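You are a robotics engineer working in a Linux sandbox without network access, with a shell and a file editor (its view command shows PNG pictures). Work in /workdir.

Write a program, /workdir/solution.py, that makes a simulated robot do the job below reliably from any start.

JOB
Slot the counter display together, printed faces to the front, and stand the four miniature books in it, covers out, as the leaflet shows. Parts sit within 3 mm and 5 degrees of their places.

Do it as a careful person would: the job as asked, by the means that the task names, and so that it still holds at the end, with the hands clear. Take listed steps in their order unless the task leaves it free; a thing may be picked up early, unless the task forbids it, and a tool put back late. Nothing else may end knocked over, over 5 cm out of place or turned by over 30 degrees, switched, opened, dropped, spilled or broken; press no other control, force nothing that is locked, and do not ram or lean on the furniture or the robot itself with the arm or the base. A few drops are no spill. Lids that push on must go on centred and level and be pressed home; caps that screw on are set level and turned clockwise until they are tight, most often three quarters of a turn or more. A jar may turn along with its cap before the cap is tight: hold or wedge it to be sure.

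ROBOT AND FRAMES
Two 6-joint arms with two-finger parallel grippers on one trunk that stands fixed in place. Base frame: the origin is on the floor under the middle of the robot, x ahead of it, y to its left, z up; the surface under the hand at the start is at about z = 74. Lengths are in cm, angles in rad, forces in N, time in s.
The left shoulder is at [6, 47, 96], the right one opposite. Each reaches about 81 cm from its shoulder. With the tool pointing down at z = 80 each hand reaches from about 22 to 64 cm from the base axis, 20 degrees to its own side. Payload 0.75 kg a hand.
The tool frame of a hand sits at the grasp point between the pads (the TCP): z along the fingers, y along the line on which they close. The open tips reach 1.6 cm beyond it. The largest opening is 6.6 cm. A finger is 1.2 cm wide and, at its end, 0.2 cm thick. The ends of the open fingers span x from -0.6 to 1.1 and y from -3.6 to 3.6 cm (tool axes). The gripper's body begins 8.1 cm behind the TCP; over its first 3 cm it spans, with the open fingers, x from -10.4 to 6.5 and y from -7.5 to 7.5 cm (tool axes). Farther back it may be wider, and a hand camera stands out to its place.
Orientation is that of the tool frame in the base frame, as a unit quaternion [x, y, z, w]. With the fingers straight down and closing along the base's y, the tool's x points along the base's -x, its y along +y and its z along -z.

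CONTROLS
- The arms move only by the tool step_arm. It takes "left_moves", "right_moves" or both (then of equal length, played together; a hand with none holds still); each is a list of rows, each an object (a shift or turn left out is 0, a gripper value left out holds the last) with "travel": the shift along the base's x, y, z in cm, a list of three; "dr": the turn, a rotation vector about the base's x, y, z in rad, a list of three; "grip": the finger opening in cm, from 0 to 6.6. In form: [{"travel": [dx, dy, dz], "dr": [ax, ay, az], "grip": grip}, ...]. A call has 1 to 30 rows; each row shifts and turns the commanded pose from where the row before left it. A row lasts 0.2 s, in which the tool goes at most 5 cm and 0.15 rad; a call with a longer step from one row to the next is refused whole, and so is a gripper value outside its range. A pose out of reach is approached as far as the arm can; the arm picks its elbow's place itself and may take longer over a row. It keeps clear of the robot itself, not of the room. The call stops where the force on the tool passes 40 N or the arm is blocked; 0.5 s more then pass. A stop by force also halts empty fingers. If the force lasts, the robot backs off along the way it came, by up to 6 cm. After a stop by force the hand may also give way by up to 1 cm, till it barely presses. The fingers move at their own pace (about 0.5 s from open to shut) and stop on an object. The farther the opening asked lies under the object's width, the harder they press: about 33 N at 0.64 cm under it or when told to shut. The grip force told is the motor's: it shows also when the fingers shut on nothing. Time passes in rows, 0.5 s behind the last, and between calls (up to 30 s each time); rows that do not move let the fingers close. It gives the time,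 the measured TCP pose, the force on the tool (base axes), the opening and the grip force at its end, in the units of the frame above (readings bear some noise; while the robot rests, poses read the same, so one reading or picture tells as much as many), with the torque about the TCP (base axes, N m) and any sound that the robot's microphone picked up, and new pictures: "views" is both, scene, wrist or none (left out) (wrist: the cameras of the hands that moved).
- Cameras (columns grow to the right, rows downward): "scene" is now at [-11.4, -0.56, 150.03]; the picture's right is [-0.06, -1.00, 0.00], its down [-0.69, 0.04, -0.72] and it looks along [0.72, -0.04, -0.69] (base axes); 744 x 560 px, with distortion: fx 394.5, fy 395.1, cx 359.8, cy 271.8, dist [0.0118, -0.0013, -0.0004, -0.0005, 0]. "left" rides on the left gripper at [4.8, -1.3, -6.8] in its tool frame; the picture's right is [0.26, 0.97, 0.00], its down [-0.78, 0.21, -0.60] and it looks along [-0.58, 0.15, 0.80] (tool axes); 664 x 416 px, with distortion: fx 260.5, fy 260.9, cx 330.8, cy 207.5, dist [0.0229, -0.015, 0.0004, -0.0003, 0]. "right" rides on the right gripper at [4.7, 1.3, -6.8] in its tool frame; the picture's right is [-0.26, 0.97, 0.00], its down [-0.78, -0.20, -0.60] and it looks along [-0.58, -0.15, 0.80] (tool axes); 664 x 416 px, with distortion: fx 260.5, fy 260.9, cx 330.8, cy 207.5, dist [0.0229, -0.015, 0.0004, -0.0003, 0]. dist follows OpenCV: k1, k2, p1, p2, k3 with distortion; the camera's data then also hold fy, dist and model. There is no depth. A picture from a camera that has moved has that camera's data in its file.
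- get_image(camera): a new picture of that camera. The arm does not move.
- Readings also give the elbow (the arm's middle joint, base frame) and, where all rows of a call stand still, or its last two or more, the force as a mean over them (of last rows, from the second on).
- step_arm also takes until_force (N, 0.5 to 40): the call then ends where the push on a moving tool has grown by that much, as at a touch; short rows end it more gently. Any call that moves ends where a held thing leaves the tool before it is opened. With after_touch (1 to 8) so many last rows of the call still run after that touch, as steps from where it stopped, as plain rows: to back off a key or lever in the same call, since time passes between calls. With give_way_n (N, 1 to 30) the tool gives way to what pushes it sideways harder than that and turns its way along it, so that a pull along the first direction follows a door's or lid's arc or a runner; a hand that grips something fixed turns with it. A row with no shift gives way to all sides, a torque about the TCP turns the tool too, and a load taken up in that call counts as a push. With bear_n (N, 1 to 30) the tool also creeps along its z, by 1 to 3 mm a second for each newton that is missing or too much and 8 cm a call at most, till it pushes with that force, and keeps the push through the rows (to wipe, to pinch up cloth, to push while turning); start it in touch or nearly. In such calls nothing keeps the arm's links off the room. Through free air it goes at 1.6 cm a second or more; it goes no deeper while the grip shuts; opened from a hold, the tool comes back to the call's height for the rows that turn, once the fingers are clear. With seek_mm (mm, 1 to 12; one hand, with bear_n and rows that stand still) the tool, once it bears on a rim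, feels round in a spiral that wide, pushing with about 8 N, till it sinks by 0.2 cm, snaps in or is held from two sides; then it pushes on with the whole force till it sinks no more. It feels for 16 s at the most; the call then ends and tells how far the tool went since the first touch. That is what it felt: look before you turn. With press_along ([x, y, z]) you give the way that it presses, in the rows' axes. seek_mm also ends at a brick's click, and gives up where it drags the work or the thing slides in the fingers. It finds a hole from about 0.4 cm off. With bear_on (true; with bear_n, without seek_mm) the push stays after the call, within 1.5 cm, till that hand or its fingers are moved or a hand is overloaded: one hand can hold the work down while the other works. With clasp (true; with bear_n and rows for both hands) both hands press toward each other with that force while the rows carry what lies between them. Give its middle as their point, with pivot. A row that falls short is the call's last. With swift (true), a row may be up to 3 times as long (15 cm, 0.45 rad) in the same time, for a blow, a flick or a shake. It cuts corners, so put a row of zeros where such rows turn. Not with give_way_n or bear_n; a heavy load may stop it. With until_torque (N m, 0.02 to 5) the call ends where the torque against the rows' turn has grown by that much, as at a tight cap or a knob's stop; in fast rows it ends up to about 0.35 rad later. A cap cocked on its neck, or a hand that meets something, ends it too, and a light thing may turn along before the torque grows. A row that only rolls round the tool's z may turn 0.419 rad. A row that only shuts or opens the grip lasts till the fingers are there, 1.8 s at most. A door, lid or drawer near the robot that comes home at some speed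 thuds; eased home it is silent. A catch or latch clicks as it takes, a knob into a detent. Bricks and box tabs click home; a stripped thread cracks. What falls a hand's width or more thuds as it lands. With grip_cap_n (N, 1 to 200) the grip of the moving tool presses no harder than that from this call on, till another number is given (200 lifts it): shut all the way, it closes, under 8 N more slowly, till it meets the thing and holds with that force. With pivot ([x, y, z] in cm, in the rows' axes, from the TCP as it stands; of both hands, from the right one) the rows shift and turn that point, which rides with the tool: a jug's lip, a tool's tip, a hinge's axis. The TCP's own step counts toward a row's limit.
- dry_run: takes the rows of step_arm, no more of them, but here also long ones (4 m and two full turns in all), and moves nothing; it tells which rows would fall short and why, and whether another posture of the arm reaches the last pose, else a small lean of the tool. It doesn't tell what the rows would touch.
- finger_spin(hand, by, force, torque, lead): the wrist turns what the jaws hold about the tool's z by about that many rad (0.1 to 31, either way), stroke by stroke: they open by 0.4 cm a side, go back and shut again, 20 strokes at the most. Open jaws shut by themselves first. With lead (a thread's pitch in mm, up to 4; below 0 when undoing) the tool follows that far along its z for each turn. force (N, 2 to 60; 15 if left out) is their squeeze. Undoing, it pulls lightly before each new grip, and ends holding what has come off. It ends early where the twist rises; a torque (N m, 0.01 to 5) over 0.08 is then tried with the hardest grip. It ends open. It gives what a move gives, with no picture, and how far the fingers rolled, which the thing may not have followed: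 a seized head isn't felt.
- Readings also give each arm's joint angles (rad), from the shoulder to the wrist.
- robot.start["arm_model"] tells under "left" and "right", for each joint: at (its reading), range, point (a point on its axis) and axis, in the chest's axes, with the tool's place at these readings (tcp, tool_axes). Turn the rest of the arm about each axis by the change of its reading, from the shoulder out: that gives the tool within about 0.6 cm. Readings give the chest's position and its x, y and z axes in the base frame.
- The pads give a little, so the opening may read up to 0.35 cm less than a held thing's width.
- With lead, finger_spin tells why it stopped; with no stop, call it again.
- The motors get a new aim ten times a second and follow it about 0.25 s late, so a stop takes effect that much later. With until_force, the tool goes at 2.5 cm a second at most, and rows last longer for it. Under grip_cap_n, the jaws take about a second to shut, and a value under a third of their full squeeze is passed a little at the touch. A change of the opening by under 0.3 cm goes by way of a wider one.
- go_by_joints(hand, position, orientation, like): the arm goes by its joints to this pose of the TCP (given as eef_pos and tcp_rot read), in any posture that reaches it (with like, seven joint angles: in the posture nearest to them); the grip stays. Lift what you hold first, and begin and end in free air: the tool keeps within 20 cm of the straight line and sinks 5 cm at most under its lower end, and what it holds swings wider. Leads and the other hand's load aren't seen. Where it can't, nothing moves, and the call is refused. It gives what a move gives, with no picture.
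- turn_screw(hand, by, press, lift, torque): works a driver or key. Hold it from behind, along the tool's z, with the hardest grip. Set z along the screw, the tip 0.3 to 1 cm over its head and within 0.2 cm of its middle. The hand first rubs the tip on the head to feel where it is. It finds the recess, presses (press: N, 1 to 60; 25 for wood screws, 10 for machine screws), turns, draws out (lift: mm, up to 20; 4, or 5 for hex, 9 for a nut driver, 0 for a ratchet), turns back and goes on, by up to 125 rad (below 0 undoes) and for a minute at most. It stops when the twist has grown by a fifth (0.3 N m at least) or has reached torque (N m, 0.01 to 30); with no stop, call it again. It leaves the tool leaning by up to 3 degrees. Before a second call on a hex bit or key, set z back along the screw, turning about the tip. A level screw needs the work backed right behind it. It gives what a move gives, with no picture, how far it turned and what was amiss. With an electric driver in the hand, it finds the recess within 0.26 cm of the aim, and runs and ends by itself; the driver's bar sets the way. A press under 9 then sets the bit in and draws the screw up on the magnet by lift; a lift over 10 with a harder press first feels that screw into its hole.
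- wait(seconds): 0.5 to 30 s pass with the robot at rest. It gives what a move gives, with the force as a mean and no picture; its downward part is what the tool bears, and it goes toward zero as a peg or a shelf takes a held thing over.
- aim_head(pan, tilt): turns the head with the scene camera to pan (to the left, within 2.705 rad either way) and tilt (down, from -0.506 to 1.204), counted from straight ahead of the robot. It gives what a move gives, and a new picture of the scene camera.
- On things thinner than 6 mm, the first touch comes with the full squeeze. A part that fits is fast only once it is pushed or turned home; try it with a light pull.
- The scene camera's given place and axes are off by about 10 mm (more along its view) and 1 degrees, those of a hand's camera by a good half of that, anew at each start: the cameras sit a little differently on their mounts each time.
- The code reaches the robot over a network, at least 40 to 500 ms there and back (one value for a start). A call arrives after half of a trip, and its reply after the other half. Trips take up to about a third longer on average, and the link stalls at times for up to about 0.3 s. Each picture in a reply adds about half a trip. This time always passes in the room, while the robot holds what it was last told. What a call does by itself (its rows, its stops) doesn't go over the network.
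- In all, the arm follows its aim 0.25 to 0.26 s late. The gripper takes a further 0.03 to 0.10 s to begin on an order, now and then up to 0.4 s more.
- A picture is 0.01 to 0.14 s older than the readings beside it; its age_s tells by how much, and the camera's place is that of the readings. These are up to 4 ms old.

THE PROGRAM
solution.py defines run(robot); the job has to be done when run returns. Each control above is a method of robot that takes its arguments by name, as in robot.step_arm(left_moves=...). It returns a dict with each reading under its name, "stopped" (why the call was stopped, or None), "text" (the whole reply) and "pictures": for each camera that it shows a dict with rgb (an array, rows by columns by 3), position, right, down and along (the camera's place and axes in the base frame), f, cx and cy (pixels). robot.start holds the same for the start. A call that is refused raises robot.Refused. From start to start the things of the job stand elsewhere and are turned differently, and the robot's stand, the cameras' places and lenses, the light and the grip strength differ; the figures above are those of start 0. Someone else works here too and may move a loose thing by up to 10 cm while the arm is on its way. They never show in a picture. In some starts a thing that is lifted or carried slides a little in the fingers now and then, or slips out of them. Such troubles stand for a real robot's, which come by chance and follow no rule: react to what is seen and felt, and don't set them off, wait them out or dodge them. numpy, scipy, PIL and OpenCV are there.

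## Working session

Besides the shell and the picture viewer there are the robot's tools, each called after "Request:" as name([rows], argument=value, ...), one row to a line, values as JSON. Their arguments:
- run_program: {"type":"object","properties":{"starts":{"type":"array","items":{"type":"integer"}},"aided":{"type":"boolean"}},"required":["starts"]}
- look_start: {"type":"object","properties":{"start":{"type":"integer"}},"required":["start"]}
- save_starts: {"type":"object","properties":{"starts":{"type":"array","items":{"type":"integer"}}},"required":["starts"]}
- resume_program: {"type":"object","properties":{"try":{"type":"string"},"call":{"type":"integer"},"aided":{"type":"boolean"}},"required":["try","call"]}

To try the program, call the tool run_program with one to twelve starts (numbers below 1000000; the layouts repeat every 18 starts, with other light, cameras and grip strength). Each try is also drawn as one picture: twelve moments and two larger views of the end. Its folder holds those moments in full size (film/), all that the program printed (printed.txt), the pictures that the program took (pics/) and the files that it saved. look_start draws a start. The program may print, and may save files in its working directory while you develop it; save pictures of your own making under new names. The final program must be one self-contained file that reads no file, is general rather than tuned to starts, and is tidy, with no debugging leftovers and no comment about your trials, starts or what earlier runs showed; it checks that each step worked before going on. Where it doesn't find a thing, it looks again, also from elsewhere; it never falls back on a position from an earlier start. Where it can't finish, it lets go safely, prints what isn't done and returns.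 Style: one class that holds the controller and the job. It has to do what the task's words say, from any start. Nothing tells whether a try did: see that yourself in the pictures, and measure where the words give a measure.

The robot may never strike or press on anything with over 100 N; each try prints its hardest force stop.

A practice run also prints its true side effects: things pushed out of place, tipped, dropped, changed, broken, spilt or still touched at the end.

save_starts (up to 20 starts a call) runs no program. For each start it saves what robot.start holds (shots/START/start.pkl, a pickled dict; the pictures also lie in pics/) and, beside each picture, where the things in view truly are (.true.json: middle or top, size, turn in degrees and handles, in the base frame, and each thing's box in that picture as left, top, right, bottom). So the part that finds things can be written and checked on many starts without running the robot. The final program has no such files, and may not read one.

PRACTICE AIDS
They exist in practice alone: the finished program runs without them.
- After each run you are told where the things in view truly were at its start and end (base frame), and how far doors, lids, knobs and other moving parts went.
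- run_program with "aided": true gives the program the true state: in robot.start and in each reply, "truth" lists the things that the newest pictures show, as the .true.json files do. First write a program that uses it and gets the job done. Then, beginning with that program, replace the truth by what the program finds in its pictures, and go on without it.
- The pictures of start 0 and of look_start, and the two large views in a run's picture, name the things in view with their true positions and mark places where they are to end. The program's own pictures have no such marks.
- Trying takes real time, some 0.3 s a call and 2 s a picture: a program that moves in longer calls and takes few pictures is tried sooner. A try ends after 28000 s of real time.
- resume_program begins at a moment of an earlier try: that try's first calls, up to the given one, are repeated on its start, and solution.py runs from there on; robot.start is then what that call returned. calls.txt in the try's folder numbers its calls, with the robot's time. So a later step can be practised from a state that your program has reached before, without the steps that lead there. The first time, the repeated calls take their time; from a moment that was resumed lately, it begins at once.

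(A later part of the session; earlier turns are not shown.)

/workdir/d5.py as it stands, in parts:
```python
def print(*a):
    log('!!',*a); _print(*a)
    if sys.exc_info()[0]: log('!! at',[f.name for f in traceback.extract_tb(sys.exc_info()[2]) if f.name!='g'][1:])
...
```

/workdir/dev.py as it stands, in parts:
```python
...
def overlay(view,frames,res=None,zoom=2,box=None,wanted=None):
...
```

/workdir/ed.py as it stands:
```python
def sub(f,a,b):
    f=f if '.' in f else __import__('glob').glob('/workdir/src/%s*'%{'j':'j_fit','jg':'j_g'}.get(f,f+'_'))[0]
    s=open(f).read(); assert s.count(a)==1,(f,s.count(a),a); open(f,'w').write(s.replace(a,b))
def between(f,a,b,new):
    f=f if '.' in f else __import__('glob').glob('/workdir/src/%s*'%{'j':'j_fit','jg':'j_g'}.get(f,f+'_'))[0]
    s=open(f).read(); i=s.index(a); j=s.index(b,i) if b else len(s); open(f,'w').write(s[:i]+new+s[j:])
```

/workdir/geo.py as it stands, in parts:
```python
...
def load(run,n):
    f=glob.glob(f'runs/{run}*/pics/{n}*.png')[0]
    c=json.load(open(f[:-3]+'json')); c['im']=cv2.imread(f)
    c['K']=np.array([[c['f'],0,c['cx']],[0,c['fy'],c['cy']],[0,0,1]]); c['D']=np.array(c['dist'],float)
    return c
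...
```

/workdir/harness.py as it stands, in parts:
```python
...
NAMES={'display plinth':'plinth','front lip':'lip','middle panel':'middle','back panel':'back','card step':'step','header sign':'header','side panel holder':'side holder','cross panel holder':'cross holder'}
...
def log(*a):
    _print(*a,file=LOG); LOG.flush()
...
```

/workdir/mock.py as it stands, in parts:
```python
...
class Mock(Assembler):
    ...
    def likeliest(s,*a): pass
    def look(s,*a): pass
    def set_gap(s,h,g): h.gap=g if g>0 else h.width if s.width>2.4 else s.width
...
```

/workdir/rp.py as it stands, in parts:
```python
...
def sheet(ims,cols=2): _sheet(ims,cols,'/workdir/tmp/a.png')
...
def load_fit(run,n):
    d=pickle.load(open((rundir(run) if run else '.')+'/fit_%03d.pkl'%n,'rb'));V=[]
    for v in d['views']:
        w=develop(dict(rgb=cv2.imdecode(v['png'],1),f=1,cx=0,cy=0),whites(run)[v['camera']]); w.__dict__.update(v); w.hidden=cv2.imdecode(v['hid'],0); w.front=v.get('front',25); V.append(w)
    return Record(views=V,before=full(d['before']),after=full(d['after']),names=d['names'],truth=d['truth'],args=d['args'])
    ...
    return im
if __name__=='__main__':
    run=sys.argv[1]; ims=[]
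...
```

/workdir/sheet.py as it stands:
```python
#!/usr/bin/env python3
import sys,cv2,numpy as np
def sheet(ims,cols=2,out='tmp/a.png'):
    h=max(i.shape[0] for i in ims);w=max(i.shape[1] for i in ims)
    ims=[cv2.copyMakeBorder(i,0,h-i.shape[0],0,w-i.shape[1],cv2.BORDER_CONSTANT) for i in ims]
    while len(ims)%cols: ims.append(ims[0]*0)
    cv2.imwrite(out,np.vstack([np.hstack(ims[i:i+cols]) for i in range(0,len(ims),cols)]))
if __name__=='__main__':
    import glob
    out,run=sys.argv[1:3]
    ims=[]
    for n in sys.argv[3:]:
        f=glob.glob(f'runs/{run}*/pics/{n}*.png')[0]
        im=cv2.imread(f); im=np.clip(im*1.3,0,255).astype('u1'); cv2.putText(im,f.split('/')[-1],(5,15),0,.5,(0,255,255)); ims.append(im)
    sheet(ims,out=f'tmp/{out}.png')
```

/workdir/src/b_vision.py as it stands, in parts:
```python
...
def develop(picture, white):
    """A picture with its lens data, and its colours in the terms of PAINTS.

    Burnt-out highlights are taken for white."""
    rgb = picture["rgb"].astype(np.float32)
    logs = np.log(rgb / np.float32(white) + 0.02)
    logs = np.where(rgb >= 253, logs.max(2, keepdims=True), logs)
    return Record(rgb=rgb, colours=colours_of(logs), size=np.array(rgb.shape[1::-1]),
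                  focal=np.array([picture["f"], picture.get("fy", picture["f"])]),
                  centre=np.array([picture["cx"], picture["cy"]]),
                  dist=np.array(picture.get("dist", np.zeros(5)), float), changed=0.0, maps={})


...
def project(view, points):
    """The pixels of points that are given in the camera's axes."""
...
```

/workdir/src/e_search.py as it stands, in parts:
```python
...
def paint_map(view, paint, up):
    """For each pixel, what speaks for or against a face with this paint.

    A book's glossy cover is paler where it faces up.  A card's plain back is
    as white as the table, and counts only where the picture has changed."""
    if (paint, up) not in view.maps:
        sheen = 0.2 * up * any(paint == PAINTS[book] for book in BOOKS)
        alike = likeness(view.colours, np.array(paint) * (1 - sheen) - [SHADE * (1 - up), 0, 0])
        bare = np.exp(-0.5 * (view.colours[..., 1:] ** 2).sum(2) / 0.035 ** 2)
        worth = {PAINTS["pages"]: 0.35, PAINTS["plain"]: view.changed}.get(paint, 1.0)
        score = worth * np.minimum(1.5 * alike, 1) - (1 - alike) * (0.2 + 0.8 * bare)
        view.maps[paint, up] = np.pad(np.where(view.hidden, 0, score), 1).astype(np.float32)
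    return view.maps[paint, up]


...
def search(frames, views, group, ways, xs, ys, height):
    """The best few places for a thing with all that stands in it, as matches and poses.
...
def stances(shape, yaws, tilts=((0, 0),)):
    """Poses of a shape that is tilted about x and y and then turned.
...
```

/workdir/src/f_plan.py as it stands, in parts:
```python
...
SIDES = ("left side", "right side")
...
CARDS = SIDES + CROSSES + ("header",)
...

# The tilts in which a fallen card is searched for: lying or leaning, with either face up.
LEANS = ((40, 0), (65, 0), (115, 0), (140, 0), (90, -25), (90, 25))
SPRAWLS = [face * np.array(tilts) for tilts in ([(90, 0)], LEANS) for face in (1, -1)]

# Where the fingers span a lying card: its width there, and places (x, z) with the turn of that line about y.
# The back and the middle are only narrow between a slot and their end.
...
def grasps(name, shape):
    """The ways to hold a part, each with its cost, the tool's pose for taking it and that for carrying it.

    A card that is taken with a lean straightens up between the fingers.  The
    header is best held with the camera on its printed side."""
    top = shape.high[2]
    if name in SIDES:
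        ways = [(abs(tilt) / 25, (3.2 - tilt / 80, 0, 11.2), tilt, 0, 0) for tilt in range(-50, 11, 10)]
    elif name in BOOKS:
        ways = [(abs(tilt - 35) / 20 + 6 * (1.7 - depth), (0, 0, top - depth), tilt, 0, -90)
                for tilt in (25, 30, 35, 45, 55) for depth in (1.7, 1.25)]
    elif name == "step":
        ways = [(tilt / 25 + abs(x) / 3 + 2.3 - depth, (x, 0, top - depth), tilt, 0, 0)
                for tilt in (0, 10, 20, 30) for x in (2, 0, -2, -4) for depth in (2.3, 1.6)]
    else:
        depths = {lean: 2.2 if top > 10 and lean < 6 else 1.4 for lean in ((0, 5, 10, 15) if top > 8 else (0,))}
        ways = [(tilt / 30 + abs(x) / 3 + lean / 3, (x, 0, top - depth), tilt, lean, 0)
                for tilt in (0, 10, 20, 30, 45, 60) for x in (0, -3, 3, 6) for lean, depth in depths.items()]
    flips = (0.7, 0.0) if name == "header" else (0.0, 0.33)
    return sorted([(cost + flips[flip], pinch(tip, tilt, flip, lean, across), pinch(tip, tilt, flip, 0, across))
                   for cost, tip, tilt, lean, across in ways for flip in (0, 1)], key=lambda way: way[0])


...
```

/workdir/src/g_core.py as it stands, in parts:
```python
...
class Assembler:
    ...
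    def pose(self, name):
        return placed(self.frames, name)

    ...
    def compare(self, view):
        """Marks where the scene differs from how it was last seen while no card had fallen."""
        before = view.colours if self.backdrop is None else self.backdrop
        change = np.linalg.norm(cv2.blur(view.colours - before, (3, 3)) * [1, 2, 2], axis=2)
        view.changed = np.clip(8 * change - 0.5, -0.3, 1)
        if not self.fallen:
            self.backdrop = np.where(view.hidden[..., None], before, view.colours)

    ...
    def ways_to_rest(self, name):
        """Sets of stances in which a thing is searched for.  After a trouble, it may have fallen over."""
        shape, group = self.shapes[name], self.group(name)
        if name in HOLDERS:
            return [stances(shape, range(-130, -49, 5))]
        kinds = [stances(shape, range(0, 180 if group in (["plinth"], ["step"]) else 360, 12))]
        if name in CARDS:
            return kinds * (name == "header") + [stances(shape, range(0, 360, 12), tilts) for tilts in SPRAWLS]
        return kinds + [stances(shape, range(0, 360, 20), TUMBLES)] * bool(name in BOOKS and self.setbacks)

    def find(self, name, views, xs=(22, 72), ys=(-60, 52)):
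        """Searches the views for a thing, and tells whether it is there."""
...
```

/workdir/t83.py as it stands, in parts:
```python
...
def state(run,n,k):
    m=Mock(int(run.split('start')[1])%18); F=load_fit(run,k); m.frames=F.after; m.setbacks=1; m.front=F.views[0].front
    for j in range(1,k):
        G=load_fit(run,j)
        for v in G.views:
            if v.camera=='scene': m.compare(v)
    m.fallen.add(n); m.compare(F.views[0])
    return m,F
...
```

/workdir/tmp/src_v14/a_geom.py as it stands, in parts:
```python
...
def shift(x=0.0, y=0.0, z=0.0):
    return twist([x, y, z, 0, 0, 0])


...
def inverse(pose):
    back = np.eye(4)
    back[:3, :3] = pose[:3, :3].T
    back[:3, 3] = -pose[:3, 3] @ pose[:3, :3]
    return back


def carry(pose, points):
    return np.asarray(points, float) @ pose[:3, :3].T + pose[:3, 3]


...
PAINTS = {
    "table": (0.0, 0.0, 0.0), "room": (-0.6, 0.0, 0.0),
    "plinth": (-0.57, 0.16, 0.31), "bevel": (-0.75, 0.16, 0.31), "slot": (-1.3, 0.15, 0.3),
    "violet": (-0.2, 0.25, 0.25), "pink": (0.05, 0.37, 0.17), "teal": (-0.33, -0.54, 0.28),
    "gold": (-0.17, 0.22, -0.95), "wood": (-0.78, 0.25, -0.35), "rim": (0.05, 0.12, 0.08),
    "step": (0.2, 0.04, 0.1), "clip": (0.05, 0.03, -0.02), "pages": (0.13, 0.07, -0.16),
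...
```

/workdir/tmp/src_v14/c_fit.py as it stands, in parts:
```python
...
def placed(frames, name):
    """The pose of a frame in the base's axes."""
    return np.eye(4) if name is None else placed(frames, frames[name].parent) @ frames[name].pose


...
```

Request:
run_program(starts=[160,161,162,163], aided=true)

```text
start 160: the program ran to its end; ended at 871 s after 447 calls; force stops 1, the hardest at 43 N; side effects: display lip on the floor; picture: runs/038_start160/film.png
truly, at the start (base frame, cm): display plinth middle [53.8, -1.2, 75.0], turned -63.0 degrees; side panel middle [50.7, 25.9, 82.5], turned -92.0 degrees; side panel middle [50.5, 18.9, 82.5], turned -92.0 degrees; front lip middle [34.3, -27.0, 76.6], turned -87.0 degrees; middle panel middle [54.1, -26.0, 79.2], turned -87.0 degrees; back panel middle [59.9, -25.7, 83.3], turned -87.0 degrees; card step middle [34.9, 0.5, 77.0], turned 100.0 degrees; header sign middle [47.8, -26.3, 78.8], turned -87.0 degrees; red miniature book middle [40.0, 18.4, 78.9], turned 178.0 degrees; green miniature book middle [33.8, 28.0, 78.9], turned 178.0 degrees; yellow miniature book middle [39.5, 26.7, 78.9], turned -5.0 degrees; blue miniature book middle [33.5, 18.6, 78.9], turned 178.0 degrees; cross panel holder middle [47.3, -26.3, 75.0], turned -87.0 degrees; side panel holder middle [44.6, 22.9, 75.1], turned -92.0 degrees
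truly, at the end (base frame, cm): display plinth middle [37.1, -3.5, 75.0], turned -146.0 degrees; side panel middle [50.7, 25.9, 82.5], turned -92.0 degrees; side panel middle [43.5, 0.8, 82.3], turned -146.0 degrees; middle panel middle [55.5, -25.8, 79.2], turned -88.0 degrees; back panel middle [61.8, -33.9, 79.2], turned -87.0 degrees; card step middle [42.6, -26.1, 77.8], turned -87.0 degrees; header sign middle [40.6, -6.7, 82.1], turned -139.0 degrees; red miniature book middle [40.0, 18.4, 78.9], turned 178.0 degrees; green miniature book middle [33.8, 28.0, 78.9], turned 178.0 degrees; yellow miniature book middle [39.5, 26.7, 78.9], turned -5.0 degrees; blue miniature book middle [33.5, 18.6, 78.9], turned 178.0 degrees; side panel holder middle [44.6, 22.9, 75.1], turned -92.0 degrees; cross panel holder middle [49.1, -26.1, 75.0], turned -88.0 degrees
left side True 1
back False 2
middle False 1
lip True 1
header False 2

start 161: the program ran to its end; ended at 701 s after 405 calls; force stops 0; side effects: display lip on the floor; display riser on the floor; picture: runs/038_start161/film.png
truly, at the start (base frame, cm): display plinth middle [52.5, -5.0, 75.0], turned -62.0 degrees; side panel middle [52.5, 27.9, 82.5], turned -84.0 degrees; side panel middle [53.2, 20.9, 82.5], turned -84.0 degrees; front lip middle [35.1, -32.8, 76.6], turned -85.0 degrees; middle panel middle [54.8, -31.2, 79.2], turned -85.0 degrees; back panel middle [60.5, -30.7, 83.3], turned -85.0 degrees; card step middle [29.3, -29.7, 77.0], turned 87.0 degrees; header sign middle [48.5, -31.7, 78.8], turned -85.0 degrees; red miniature book middle [42.9, 19.0, 78.9], turned -174.0 degrees; green miniature book middle [33.8, 28.8, 78.9], turned -114.0 degrees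; yellow miniature book middle [41.9, 28.4, 78.9], turned -174.0 degrees; blue miniature book middle [36.4, 18.4, 78.9], turned -174.0 degrees; cross panel holder middle [48.0, -31.7, 75.0], turned -85.0 degrees; side panel holder middle [46.9, 24.2, 75.1], turned -84.0 degrees; counter display leaflet middle [77.6, 1.0, 87.3], turned -93.0 degrees
truly, at the end (base frame, cm): display plinth middle [36.1, -5.3, 75.0], turned -147.0 degrees; side panel middle [52.5, 27.9, 82.5], turned -84.0 degrees; side panel middle [42.6, -1.0, 82.3], turned -147.0 degrees; front lip middle [26.0, -83.8, 0.1], turned -50.0 degrees; middle panel middle [20.3, -87.1, 0.1], turned -50.0 degrees; back panel middle [66.9, -29.8, 76.1], turned -41.0 degrees; card step middle [29.2, -29.7, 77.0], turned 88.0 degrees; header sign middle [40.2, -9.1, 82.9], turned -142.0 degrees; red miniature book middle [42.9, 19.0, 78.9], turned -174.0 degrees; green miniature book middle [33.8, 28.8, 78.9], turned -114.0 degrees; yellow miniature book middle [41.9, 28.4, 78.9], turned -174.0 degrees; blue miniature book middle [36.4, 18.4, 78.9], turned -174.0 degrees; cross panel holder middle [48.0, -31.8, 75.0], turned -85.0 degrees; side panel holder middle [46.9, 24.2, 75.1], turned -84.0 degrees
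left side True 1
back False 2
middle True 1
lip True 1
header False 2

start 162: the program ran to its end; ended at 85 s after 40 calls; force stops 0; side effects: none; picture: runs/038_start162/film.png
truly, at the start (base frame, cm): display plinth middle [55.6, 0.5, 75.0], turned 172.0 degrees; side panel middle [54.1, 24.7, 82.5], turned -95.0 degrees; side panel middle [53.4, 17.7, 82.5], turned -95.0 degrees; front lip middle [35.5, -30.0, 76.6], turned -87.0 degrees; middle panel middle [55.3, -28.8, 79.2], turned -87.0 degrees; back panel middle [61.0, -28.5, 83.3], turned -87.0 degrees; card step middle [35.7, -1.2, 77.0], turned -29.0 degrees; header sign middle [49.0, -29.2, 78.8], turned -87.0 degrees; red miniature book middle [42.9, 17.9, 78.9], turned 175.0 degrees; green miniature book middle [38.9, 27.4, 78.9], turned -19.0 degrees; yellow miniature book middle [43.8, 27.2, 78.9], turned 175.0 degrees; blue miniature book middle [36.4, 18.5, 78.9], turned 175.0 degrees; side panel holder middle [47.8, 22.1, 75.1], turned -95.0 degrees; cross panel holder middle [48.5, -29.2, 75.0], turned -87.0 degrees
truly, at the end (base frame, cm): display plinth middle [56.0, 0.3, 75.0], turned 171.0 degrees; side panel middle [54.1, 24.7, 82.5], turned -95.0 degrees; side panel middle [53.4, 17.7, 82.5], turned -95.0 degrees; front lip middle [35.5, -30.0, 76.6], turned -87.0 degrees; middle panel middle [55.3, -28.8, 79.2], turned -87.0 degrees; back panel middle [61.0, -28.5, 83.3], turned -87.0 degrees; card step middle [42.1, -29.3, 77.8], turned 93.0 degrees; header sign middle [49.0, -29.2, 78.8], turned -87.0 degrees; red miniature book middle [42.9, 17.9, 78.9], turned 175.0 degrees; green miniature book middle [38.9, 27.4, 78.9], turned -19.0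 degrees; yellow miniature book middle [43.8, 27.2, 78.9], turned 175.0 degrees; blue miniature book middle [36.4, 18.5, 78.9], turned 175.0 degrees; cross panel holder middle [48.5, -29.2, 75.0], turned -87.0 degrees; side panel holder middle [47.8, 22.1, 75.1], turned -95.0 degrees; counter display leaflet middle [77.5, -3.0, 87.3], turned -90.0 degrees
RuntimeError('the left arm was stopped: stopped in row 1 (left hand): the held thing left the tool; the commanded pose is now the measured one')

start 163: the program ran to its end; ended at 383 s after 190 calls; force stops 0; side effects: display back is still touched; picture: runs/038_start163/film.png
truly, at the start (base frame, cm): display plinth middle [56.9, 3.0, 75.0], turned 85.0 degrees; side panel middle [57.2, 30.4, 82.5], turned -96.0 degrees; side panel middle [56.5, 23.4, 82.5], turned -96.0 degrees; front lip middle [39.5, -21.4, 76.6], turned -90.0 degrees; middle panel middle [59.3, -21.3, 79.2], turned -90.0 degrees; back panel middle [65.1, -21.2, 83.3], turned -90.0 degrees; card step middle [46.0, -21.4, 77.8], turned -90.0 degrees; header sign middle [53.0, -21.3, 78.8], turned -90.0 degrees; red miniature book middle [46.0, 23.7, 78.9], turned 174.0 degrees; green miniature book middle [40.5, 33.7, 78.9], turned 174.0 degrees; yellow miniature book middle [46.9, 33.0, 78.9], turned 174.0 degrees; blue miniature book middle [39.5, 24.4, 78.9], turned 174.0 degrees; cross panel holder middle [52.5, -21.3, 75.0], turned -90.0 degrees; side panel holder middle [50.9, 27.9, 75.1], turned -96.0 degrees
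truly, at the end (base frame, cm): display plinth middle [39.9, 1.0, 75.0], turned -149.0 degrees; side panel middle [57.2, 30.4, 82.5], turned -96.0 degrees; side panel middle [46.4, 4.8, 82.3], turned -149.0 degrees; front lip middle [40.0, -19.6, 76.6], turned -94.0 degrees; middle panel middle [59.9, -21.1, 79.2], turned -94.0 degrees; back panel middle [35.8, -3.7, 105.4], turned 122.0 degrees; card step middle [46.5, -20.1, 77.8], turned -94.0 degrees; header sign middle [53.5, -20.5, 78.8], turned -94.0 degrees; red miniature book middle [46.0, 23.7, 78.9], turned 174.0 degrees; green miniature book middle [40.5, 33.7, 78.9], turned 174.0 degrees; yellow miniature book middle [46.9, 33.0, 78.9], turned 174.0 degrees; blue miniature book middle [39.5, 24.4, 78.9], turned 174.0 degrees; side panel holder middle [50.9, 27.9, 75.1], turned -96.0 degrees; cross panel holder middle [53.0, -20.5, 75.0], turned -94.0 degrees
left side True 1
back True 1
```

```bash
cd /workdir && for s in 160 161 162 163; do echo == $s; grep -E "DROP|FOUND|TAKE|gap .* 0.0 |!!|RESULT|FREE" runs/038_start$s/log.txt | cut -c1-170; done; tail -32 runs/038_start162/log.txt | cut -c1-200 | head -14
```

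```text
== 160
[10 12s] TAKE step cost 0.0 tilt 0 across 4.0 up [-0. -0.  1.]
[20 42s]   gap right 0.0 -> 3.88
[40 88s]   gap left 0.0 -> 0.0
[54 106s]   gap left 0.0 -> 2.3
[62 120s] TAKE left side cost 0.8 tilt 20 across 0.3 up [-0.    0.06  1.  ]
[71 139s]   gap left 0.0 -> 0.21
[73 145s] DROP left side 17 23
[75 148s]   gap left 0.0 -> 0.0
[84 163s] FOUND left side None [46.37 -2.45 76.49] up [ 0.02 -0.99 -0.15] err [-0.    0.29  0.02] 175.5
[84 163s] TAKE left side cost 3.1 tilt 14 across 5.0 up [ 0.02 -0.99 -0.15]
[92 184s]   gap left 0.0 -> 4.92
[100 191s] TAKE left side cost 0.1 tilt 51 across 0.3 up [ 0.45 -0.76 -0.47]
[110 208s]   gap right 0.0 -> 0.26
[121 223s] TAKE left side cost 1.7 tilt 65 across 0.3 up [ 0.71 -0.08  0.7 ]
[131 239s]   gap left 0.0 -> 0.2
[137 243s] RESULT left side True 1
[159 282s] FREE fault 0.03 left side ends [-0.03 -0.    0.01] [-0.03 -0.05  0.04] lean 1.3 mid [-0.05 -0.2   0.02] true [ 0.04 -0.29 -0.  ] yaw 0 tilt 2 Fz -0.7
[160 282s] TAKE back cost 1.0 tilt 30 across 0.3 up [0.   0.03 1.  ]
[170 305s]   gap right 0.0 -> 0.22
[173 314s] DROP back 9 73
[175 317s]   gap right 0.0 -> 0.01
[193 353s] !! the back is not to be seen ['take_stock', 'take_stock', 'seek']
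[209 394s] !! the back is not to be seen ['take_stock', 'take_stock', 'seek']
[209 394s] RESULT back False 2
[213 408s] TAKE middle cost 0.3 tilt 5 across 0.3 up [0.   0.09 1.  ]
[223 430s]   gap right 0.0 -> 0.0
[226 435s] !! before the fingers missed the middle
[231 442s] TAKE middle cost 0.3 tilt 11 across 0.3 up [ 0.   -0.07  1.  ]
[242 469s] !! the right arm was stopped: stopped in row 19 (right hand): the force on the tool passed its limit at 43 N (the readings are from after the stop); the comman
[248 479s] TAKE middle cost 0.7 tilt 21 across 0.3 up [ 0.   -0.09  1.  ]
[260 508s]   gap right 0.0 -> 0.0
[263 512s] !! the fingers missed the middle ['take', 'take']
[268 520s] TAKE middle cost 0.7 tilt 11 across 0.3 up [0.  0.1 1. ]
[278 540s]   gap right 0.0 -> 2.15
[281 545s] !! the fingers missed the middle ['take', 'take']
[286 550s] TAKE middle cost 0.9 tilt 5 across 0.3 up [0.   0.09 1.  ]
[294 566s]   gap right 0.0 -> 2.09
[297 571s] !! the fingers missed the middle ['take', 'take']
[302 576s] TAKE middle cost 1.0 tilt 20 across 0.3 up [0.   0.09 1.  ]
[310 592s]   gap right 0.0 -> 2.34
[313 597s] !! the fingers missed the middle ['take', 'take']
[313 597s] RESULT middle False 1
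[316 602s] TAKE lip cost 0.0 tilt 1 across 0.3 up [-0.    0.01  1.  ]
[324 618s]   gap right 0.0 -> 0.21
[326 623s] DROP lip 5 75
[328 625s]   gap right 0.0 -> 0.01
[336 636s] FOUND lip None [ 35.95 -22.13  76.65] up [-0.04 -0.93 -0.37] err [0.18 0.12 0.08] 0.2
[336 636s] TAKE lip cost 4.0 tilt 22 across 3.6 up [-0.04 -0.93 -0.37]
[344 659s]   gap right 0.0 -> 3.49
[353 675s] TAKE lip cost 0.1 tilt 52 across 0.3 up [ 0.56 -0.78 -0.27]
[363 693s]   gap left 0.0 -> 0.23
[373 705s] TAKE lip cost 0.5 tilt 59 across 0.3 up [0.83 0.2  0.52]
[383 723s]   gap right 0.0 -> 0.19
[389 727s] RESULT lip True 1
[398 758s] TAKE header cost 0.3 tilt 10 across 0.3 up [-0.    0.01  1.  ]
[406 772s]   gap right 0.0 -> 0.19
[408 779s] DROP header 17 20
[410 781s]   gap right 0.0 -> 0.0
[428 816s] !! the header is not to be seen ['take_stock', 'take_stock', 'seek']
[444 857s] !! the header is not to be seen ['take_stock', 'take_stock', 'seek']
[444 857s] RESULT header False 2
== 161
[22 42s]   gap right 0.0 -> 2.3
[30 55s] TAKE left side cost 1.2 tilt 30 across 0.3 up [-0.    0.05  1.  ]
[38 70s]   gap left 0.0 -> 0.19
[40 76s] DROP left side 15 25
[42 78s]   gap left 0.0 -> 0.01
[51 92s] FOUND left side None [47.28 -4.74 76.39] up [-0.07  0.99 -0.11] err [0.29 0.2  0.05] 147.6
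[51 92s] TAKE left side cost 3.0 tilt 8 across 5.0 up [-0.07  0.99 -0.11]
[60 115s]   gap right 0.0 -> 5.17
[68 122s] TAKE left side cost 0.1 tilt 45 across 0.3 up [-0.62  0.7  -0.34]
[82 146s]   gap left 0.0 -> 0.19
[94 166s] TAKE left side cost 0.3 tilt 46 across 0.3 up [-0.24  0.25 -0.94]
[106 187s]   gap right 0.0 -> 0.24
[117 204s] TAKE left side cost 3.6 tilt 84 across 0.3 up [ 0.81 -0.41  0.41]
[128 223s]   gap left 0.0 -> 0.17
[134 227s] RESULT left side True 1
[154 262s] FREE fault 0.04 left side ends [-0.13  0.05  0.03] [-0.13  0.03  0.05] lean 0.1 mid [-0.14  0.03  0.04] true [-0.06 -0.07  0.  ] yaw 0 tilt 0 Fz 0.2
[155 262s] TAKE back cost 1.4 tilt 30 across 0.3 up [0.   0.05 1.  ]
[164 280s]   gap right 0.0 -> 0.18
[167 289s] DROP back 11 69
[169 291s]   gap right 0.0 -> 0.0
[177 300s] FOUND back None [ 61.49 -21.51  79.93] up [-0.41  0.9  -0.12] err [ 1.05  0.11 -0.23] 89.9
[177 300s] TAKE back cost 103.6 tilt 72 across 0.3 up [-0.41  0.9  -0.12]
[177 300s] !! there is no way to grasp the back ['retrieve', 'pick_up', 'take', 'take']
[181 306s] FOUND back None [ 61.36 -21.6   80.02] up [-0.41  0.9  -0.13] err [ 1.    0.06 -0.19] 90.8
[181 306s] TAKE back cost 104.2 tilt 72 across 0.3 up [-0.41  0.9  -0.13]
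[181 306s] !! there is no way to grasp the back ['retrieve', 'pick_up', 'take', 'take']
[181 306s] RESULT back False 2
[183 309s] TAKE middle cost 1.0 tilt 5 across 0.3 up [0.   0.09 1.  ]
[191 324s]   gap right 0.0 -> 0.18
[193 331s] DROP middle 19 75
[195 333s]   gap right 0.0 -> 0.0
[213 360s] FOUND middle None [ 44.95 -24.13  75.32] up [ 0.01 -0.99 -0.13] err [0.57 0.13 0.04] 0.4
[213 360s] TAKE middle cost 3.1 tilt 2 across 1.3 up [ 0.01 -0.99 -0.13]
[225 392s]   gap right 0.0 -> 1.21
[234 408s] TAKE middle cost 0.2 tilt 49 across 0.3 up [ 0.44 -0.75 -0.5 ]
[245 425s]   gap left 0.0 -> 0.2
[256 442s] TAKE middle cost 1.3 tilt 74 across 0.3 up [0.89 0.36 0.27]
[266 457s]   gap right 0.0 -> 0.17
[272 460s] RESULT middle True 1
[281 490s] TAKE lip cost 0.0 tilt 1 across 0.3 up [-0.    0.01  1.  ]
[289 505s]   gap right 0.0 -> 0.16
[291 510s] DROP lip 13 75
[293 512s]   gap right 0.0 -> 0.0
[301 522s] FOUND lip None [ 32.54 -22.61  74.99] up [ 0.06 -1.   -0.06] err [0.44 0.03 0.09] 1.0
[301 522s] TAKE lip cost 4.5 tilt 27 across 3.6 up [ 0.06 -1.   -0.06]
[309 539s]   gap right 0.0 -> 3.46
[318 550s] TAKE lip cost 0.2 tilt 50 across 0.3 up [ 0.23 -0.73 -0.64]
[329 567s]   gap left 0.0 -> 0.21
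[340 580s] TAKE lip cost 2.9 tilt 69 across 0.3 up [0.78 0.61 0.1 ]
[350 597s]   gap right 0.0 -> 0.19
[356 601s] RESULT lip True 1
[365 629s] TAKE header cost 0.3 tilt 10 across 0.3 up [0.   0.02 1.  ]
[374 643s]   gap right 0.0 -> 0.18
[376 648s] DROP header 14 17
[378 650s]   gap right 0.0 -> 0.0
[386 658s] FOUND header None [ 69.36 -32.26  74.76] up [-0.07  1.    0.01] err [ 26.7 -20.   -8.1] -0.1
[386 658s] TAKE header cost 7.0 tilt 34 across 6.0 up [-0.07  1.    0.01]
[396 687s]   gap right 0.0 -> 0.0
[399 690s] !! the fingers missed the header ['retrieve', 'pick_up', 'take', 'take']
[404 698s] FOUND header None [ 69.88 -31.6   74.75] up [-0.02  1.   -0.05] err [ 26.82 -19.71  -8.35] 7.9
[404 698s] TAKE header cost 109.1 tilt 12 across 6.0 up [-0.02  1.   -0.05]
[404 698s] !! there is no way to grasp the header ['retrieve', 'pick_up', 'take', 'take']
[404 698s] RESULT header False 2
== 162
[10 11s] TAKE step cost 0.0 tilt 0 across 4.0 up [-0.  0.  1.]
[18 35s]   gap right 0.0 -> 3.91
[39 84s]   gap left 0.0 -> 2.08
== 163
[19 42s]   gap left 0.0 -> 2.29
[35 78s]   gap left 0.0 -> 2.3
[42 89s] TAKE left side cost 0.8 tilt 20 across 0.3 up [-0.    0.05  1.  ]
[50 108s]   gap left 0.0 -> 0.17
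[52 114s] DROP left side 12 23
[54 117s]   gap left 0.0 -> 0.02
[62 128s] FOUND left side None [51.2  -4.47 74.56] up [-0.06  1.    0.05] err [ 0.11 -0.03  0.01] 42.5
[62 128s] TAKE left side cost 3.1 tilt 7 across 5.0 up [-0.06  1.    0.05]
[70 151s]   gap right 0.0 -> 4.95
[79 164s] TAKE left side cost 1.2 tilt 44 across 0.3 up [-0.59  0.59  0.55]
[90 188s]   gap left 0.0 -> 0.2
[96 193s] RESULT left side True 1
[125 253s] FREE fault 0.06 left side ends [-0.09 -0.04  0.08] [-0.09 -0.03  0.02] lean -0.2 mid [-0.05 -0.    0.05] true [0.09 0.03 0.  ] yaw 0 tilt 0 Fz -0.9
[126 253s] TAKE back cost 118.1 tilt 46 across 0.3 up [ 0.   -0.11  0.99]
[126 253s] !! before there is no way to grasp the back
[132 267s] TAKE back cost 4.0 tilt 60 across 0.3 up [ 0.   -0.09  1.  ]
[140 287s]   gap right 0.0 -> 0.46
[149 303s] TAKE back cost 0.4 tilt 41 across 0.3 up [ 0.88 -0.3  -0.36]
[160 328s]   gap left 0.0 -> 0.2
[172 346s] TAKE back cost 1.5 tilt 56 across 0.3 up [ 0.99 -0.07  0.07]
[183 370s]   gap right 0.0 -> 0.21
[189 375s] RESULT back True 1
[190 383s] !! after the right hand finds no free way
[37 79s]    wiggle 0.2
[38 82s]    wiggle 0.35
[39 84s]   gap left 0.0 -> 2.08
Traceback (most recent call last):
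  File "solution.py", line 2674, in run
    try: Drop(robot).work()
         ~~~~~~~~~~~~~~~~^^
  File "solution.py", line 2643, in work
    s.survey(); s.set_plinth(); rng=np.random.default_rng(int(s.robot.start['pictures']['scene']['rgb'].sum()))
                ~~~~~~~~~~~~^^
  File "solution.py", line 2609, in set_plinth
    super().set_plinth(); s.checkpoint('plinth')
    ~~~~~~~~~~~~~~~~~~^^
  File "solution.py", line 2048, in set_plinth
```

```bash
cd /workdir && cat > t82.py <<'E'
from rp import *
import re
def cases():
    out=[]
    for f in sorted(glob.glob('/workdir/runs/034_*/log.txt')):
        for l in open(f):
            m=re.search(r'LANDED (\D+) (\d+) (.*)',l)
            if m:
                t=max(eval(m[3])[:2 if m[1]=='left side' else 1],key=lambda t:t[2]); out.append((f.split('/')[-2],m[1],int(m[2]),t))
    for f in sorted(glob.glob('/workdir/runs/0*/log.txt')):
        if f.split('/')[-2]<'038': continue
        n=None
        for l in open(f):
            m=re.search(r'DROP (\D+) \d',l)
            if m and m[1] in CARDS: n=m[1]
            m=re.search(r'fit#(\d+) scene\+left\+right',l)
            if m and n:
                T=pickle.load(open(f[:-7]+'fit_%03d.pkl'%int(m[1]),'rb'))['truth']
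                T=[(t['centre'],t['yaw'],t['tilt']) for t in T if NAMES.get(t['name'])==n or n in SIDES and t['name']=='side panel']
                out.append((f.split('/')[-2],n,int(m[1]),max(T or [([45,-20,75],0,0)],key=lambda t:t[2]))); n=None
    return out
if __name__=='__main__':
    ims=[]
    for i,(run,n,k,t) in enumerate(cases()):
        if str(i) not in sys.argv[1:]: continue
        F=load_fit(run,k); print(i,run,n,k,t)
        for v in F.views:
            c=carry(inverse(placed(F.after,v.camera)),[t[0]]); p=project(v,c)[0]; r=15*v.focal[0]/c[0,2]
            M=np.array([[125/r,0,125-p[0]*125/r],[0,125/r,125-p[1]*125/r]])
            im=cv2.warpAffine(np.clip(v.rgb[...,::-1]*1.1,0,255).astype('u1'),M,(250,250),flags=cv2.INTER_CUBIC); cv2.putText(im,str(i),(3,14),0,.5,(0,255,255)); ims.append(im)
    sheet(ims,6)
E
python3 t82.py 21 23 25 28; for n in 1 4 8 10 11 14; do python3 mock.py "m.set_plinth()
for p in ORDER[:3]: m.frames[p]=frame(SEATS[p],'plinth',m.shapes[p]); m.done.append(p)
for l in (-6,0,6):
  m.frames['back'].pose=RACKS['back'][1]@turn(x=l); m.out.append('%.1f'%m.grasp_for('back').cost)" $n; done; grep -h "TAKE back" runs/0[23]*/log.txt | awk '{print $6}' | sort -n | tail -8 | tr '\n' ' '
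```

```text
21 038_start160 back 34 ([60.0, -27.7, 80.0], -65.0, 63)
23 038_start160 header 78 ([40.6, -6.7, 82.1], -139.0, 37)
25 038_start161 back 36 ([63.7, -29.4, 79.1], -64.0, 66)
28 038_start161 header 94 ([40.2, -9.1, 82.9], -142.0, 48)
1 [39.   0.8] 40s 12p 1cpu drag 77 r1.2 f2.2 | drag 50 r2.2 f2.2 | 11.2 | 5.5 | 1.6
4 [ 41.  -10.2] 19s 6p 1cpu drag 39 r2.4 f4.1 | 119.8 | 6.6 | 3.0
8 [41.   -6.25] 49s 10p 1cpu step:0.0 t0 | put [ 2. -4.] -80 | drag -61 r2.3 f4.4 | 119.6 | 6.8 | 3.1
10 [41.   -1.85] 16s 6p 1cpu drag -9 r2.4 f4.4 | 12.8 | 5.7 | 1.7
11 [41.   -5.95] 16s 6p 0cpu drag 9 r2.4 f4.4 | 5.4 | 1.9 | 0.7
14 [39.    3.35] 20s 6p 0cpu drag 31 r1.9 f1.1 | 2.0 | 1.5 | 1.0
6.3 6.3 6.3 6.5 6.5 103.6 104.2 118.1 
```

View /workdir/tmp/a.png

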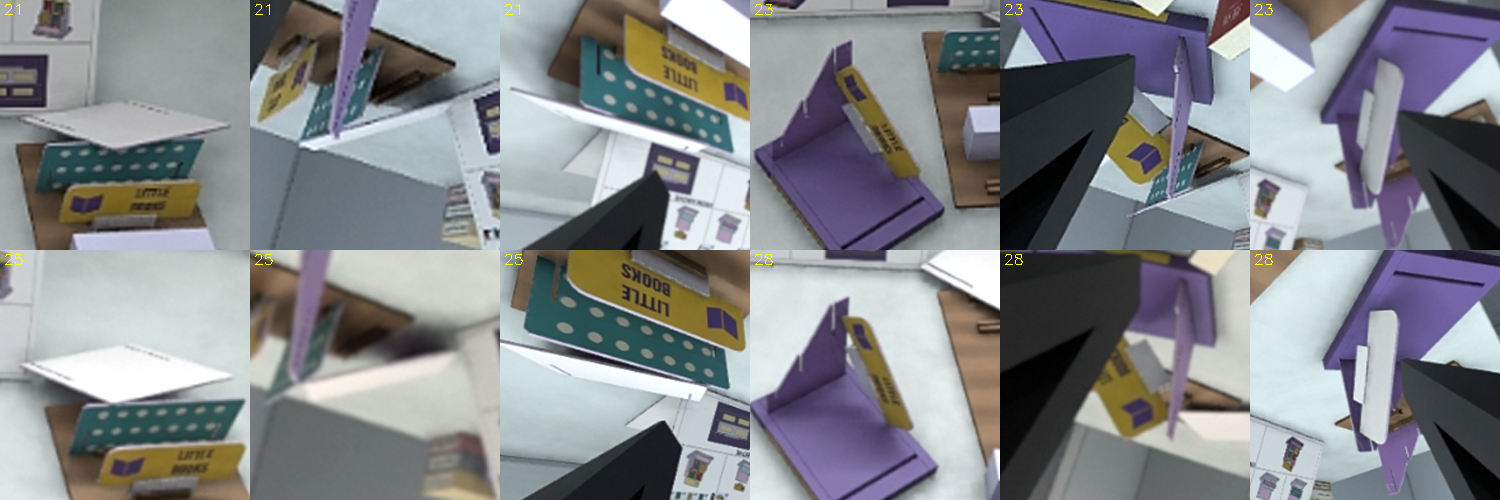

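```bash
cd /workdir && PYTHONPATH=. python3 - <<'E'
from ed import *
between('f','# The tilts in which a fallen card','# Where the fingers span','''# The tilts in which a fallen card is searched for: lying or leaning, with either face up.
SPRAWLS = [face * np.array(tilts) for face in (1, -1)
           for tilts in ([(90, 0)], list(product(range(15, 166, 25), range(-75, 76, 25))))]

''')
sub('g','[stances(shape, range(0, 360, 12), tilts) for tilts in SPRAWLS]','[stances(shape, range(0, 360, 15), tilts) for tilts in SPRAWLS]')
sub('e','''  A card's plain back is
    as white as the table, and counts only where the picture has changed."""''','''  A fallen card counts only
    where the scene has changed; its plain back tells nothing in other pictures."""''')
sub('e','''        worth = {PAINTS["pages"]: 0.35, PAINTS["plain"]: view.changed}.get(paint, 1.0)
''','''        worth = {PAINTS["pages"]: 0.35, PAINTS["plain"]: 0.0}.get(paint, 1.0)
        if view.changed is not None and paint in map(PAINTS.get, ("violet", "pink", "teal", "gold", "plain")):
            worth = view.changed
''')
sub('b','changed=0.0','changed=None')
between('g','        change = np.linalg.norm(cv2.blur','    def look(','''        if self.fallen:
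            change = np.linalg.norm(cv2.blur(view.colours - before, (3, 3)) * [1, 2, 2], axis=2)
            view.changed = np.clip(10 * change - 0.5, -0.3, 1)
        else:
            self.backdrop = np.where(view.hidden[..., None], before, view.colours)

''')
sub('f','((0, 5, 10, 15) if top > 8','((0, 5, 10, 15, 21) if top > 8')
E
cat > t85.py <<'E'
from t83 import *
import mock
C=cases(); ims=[]
for i in map(int,sys.argv[1:]):
    run,n,k,t=C[i]; m,F=state(run,n,k); of,os_=mock.fit,mock.search
    def mid(p): return ((p@shift(z=m.shapes[n].high[2]/2))[:3,3]-t[0]).round(1)
    def f(fr,v,g,*a,**kw):
        p=fr[n].pose; r=of(fr,v,g,*a,**kw)
        if fr[n].parent is None and r.share[n]>.4: print('   fit',mid(p),'->',mid(fr[n].pose),fr[n].pose[2,:3],r.count[n],'%.2f'%r.share[n])
        return r
    def s(*a):
        r=os_(*a); print('  search',*['%.2f %s'%(x,mid(p)) for x,p in r]); return r
    mock.fit,mock.search=f,s; print(i,n,t,m.find(n,F.views)); mock.fit,mock.search=of,os_
    ims.append(cv2.cvtColor(((F.views[0].changed+.3)*195).astype('u1'),cv2.COLOR_GRAY2BGR)[130:400,200:600]); ims+=[overlay(v,m.frames,380,'auto',[n]) for v in F.views]
sheet(ims,4)
E
python3 t85.py 13 21 23 25 28
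```

```text
  search 0.10 [ 8.5 -2.6 -3.6] 0.10 [ 8.5 -2.6 -3.6] 0.09 [ 8.5 -0.2 -3.6] 0.09 [ 8.5 -0.2 -3.6]
  search 0.12 [3.7 3.4 3.2] 0.12 [4.9 3.4 0.1] 0.12 [6.1 2.2 0.1] 0.11 [3.7 4.6 3.4]
  search -0.10 [-11.9  50.2  -2.8] -0.11 [-11.9  50.2  -2.8] -0.12 [ -8.3 -27.8  -3.6] -0.12 [-10.7  51.4  -2.8]
  search 0.06 [-1.1  3.4  6.7] 0.05 [-2.3  4.6  7.4] 0.05 [-2.3  2.2  7.4] 0.05 [-1.1  3.4  5.7]
13 back ([61.5, -33.4, 77.8], -83.0, 64) False
  search 0.08 [10.   0.1 -5.8] 0.08 [10.   0.1 -5.8] 0.08 [10.   0.1 -5.8] 0.08 [10.  -1.1 -5.8]
  search 0.15 [10.  31.3  1.2] 0.14 [10.  31.3  1.2] 0.14 [ 7.6 32.5  1.2] 0.14 [10.  33.7  1.2]
  search -0.13 [-39.2 -33.5  -5.8] -0.14 [-39.2 -33.5  -5.8] -0.14 [-39.2 -33.5  -5.8] -0.14 [ -4.4 -33.5  -5.8]
  search 0.04 [10.  32.5  4.8] 0.04 [ 7.6 31.3  4.8] 0.04 [ 8.8 31.3  4.4] 0.04 [ 7.6 32.5  3.7]
21 back ([60.0, -27.7, 80.0], -65.0, 63) False
  search 0.02 [ 30.4 -16.3  -4.1] 0.01 [ 29.4 -16.3  -4.1] -0.01 [26.4  6.7 -4.1] -0.01 [ 30.4 -17.3  -4.1]
  search 0.13 [30.4 15.7 -7.6] 0.13 [30.4 16.7 -7.6] 0.11 [30.4  5.7 -7.6] 0.11 [30.4  6.7 -7.6]
  search 0.25 [30.4  0.7 -4.7] 0.24 [30.4 -0.3 -4.7] 0.23 [30.4  4.7 -4.7] 0.23 [30.4  3.7 -4.7]
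  search -0.04 [30.4 15.7 -7.6] -0.05 [30.4 16.7 -7.6] -0.05 [30.4 14.7 -7.6] -0.08 [30.4 14.7 -7.6]
  search 0.05 [30.4  3.7 -4.7] 0.05 [30.4  3.7 -4.7] 0.05 [30.4  4.7 -4.7] 0.05 [30.4  0.7 -4.7]
   fit [30.4  0.7 -4.7] -> [30.   0.6 -5.2] [0.03 0.64 0.77] 4 0.50
   fit [30.4 -0.3 -4.7] -> [30.6 -0.5 -4.8] [-0.    0.65  0.76] 2 0.74
   fit [30.4  3.7 -4.7] -> [29.8  3.8 -5.5] [-0.01  0.64  0.77] 4 0.50
   fit [30.4 -0.3 -4.7] -> [30.2  0.5 -5.2] [-0.04  0.68 -0.73] 6 0.60
23 header ([40.6, -6.7, 82.1], -139.0, 37) False
  search 0.08 [ 6.3 -3.  -4.9] 0.07 [ 6.3 -3.  -4.9] 0.06 [ 6.3 -5.4 -4.9] 0.05 [ 6.3 -5.4 -4.9]
  search 0.15 [ 2.7 -1.8 -1.2] 0.14 [ 1.5  0.6 -1.2] 0.13 [ 1.5 -0.6 -1.2] 0.13 [ 2.7 -1.8 -1.4]
  search -0.15 [-42.9 -31.8  -4.9] -0.15 [-42.9 -31.8  -4.9] -0.15 [-42.9 -31.8  -4.9] -0.16 [-42.9 -31.8  -4.9]
  search 0.00 [ 1.5 35.4  6. ] -0.01 [-8.1  3.   2.3] -0.01 [ 3.9 35.4  3.1] -0.01 [-6.9  4.2  2.7]
   fit [ 2.7 -1.8 -1.2] -> [ 1.3 -0.3 -0.3] [0.41 0.9  0.13] 206 0.61
   fit [ 1.5  0.6 -1.2] -> [ 1.  -0.1 -0.2] [0.41 0.9  0.15] 203 0.57
   fit [ 2.7 -1.8 -1.2] -> [ 1.8 -0.1 -0.7] [-0.41  0.91 -0.1 ] 202 0.55
   fit [ 2.7 -1.8 -1.4] -> [ 1.9 -0.2 -0.7] [-0.1   0.89  0.43] 171 0.50
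25 back ([63.7, -29.4, 79.1], -64.0, 66) True
  search 0.02 [  5.8 -15.9  -4.1] 0.01 [  4.8 -15.9  -4.1] 0.00 [  4.8 -15.9  -4.1] -0.01 [  4.8 -13.9  -4.1]
  search 0.18 [ 22.8 -23.9  -7.7] 0.18 [ 26.8 -20.9  -8.5] 0.18 [ 22.8 -23.9  -7.7] 0.18 [ 22.8 -23.9  -7.7]
  search 0.27 [ 23.8 -21.9  -5.5] 0.27 [ 23.8 -21.9  -5.5] 0.26 [ 23.8 -20.9  -5.5] 0.26 [ 23.8 -21.9  -5.5]
  search 0.08 [ 19.8 -20.9  -7.7] 0.07 [ 19.8 -21.9  -7.7] 0.07 [ 19.8 -19.9  -7.7] 0.06 [ 19.8 -21.9  -7.7]
  search 0.08 [ 19.8 -23.9  -7.7] 0.08 [ 19.8 -23.9  -7.7] 0.08 [ 19.8 -24.9  -7.7] 0.08 [ 19.8 -24.9  -7.7]
   fit [ 22.8 -23.9  -7.7] -> [ 23.5 -23.1  -6.9] [-0.08  0.99 -0.12] 38 0.53
   fit [ 26.8 -20.9  -8.5] -> [ 26.6 -20.9  -8.7] [-0.03  1.   -0.03] 2 0.99
   fit [ 23.8 -21.9  -5.5] -> [ 24.2 -21.4  -5.2] [-0.11  0.65  0.76] 3 0.54
28 header ([40.2, -9.1, 82.9], -142.0, 48) False
```

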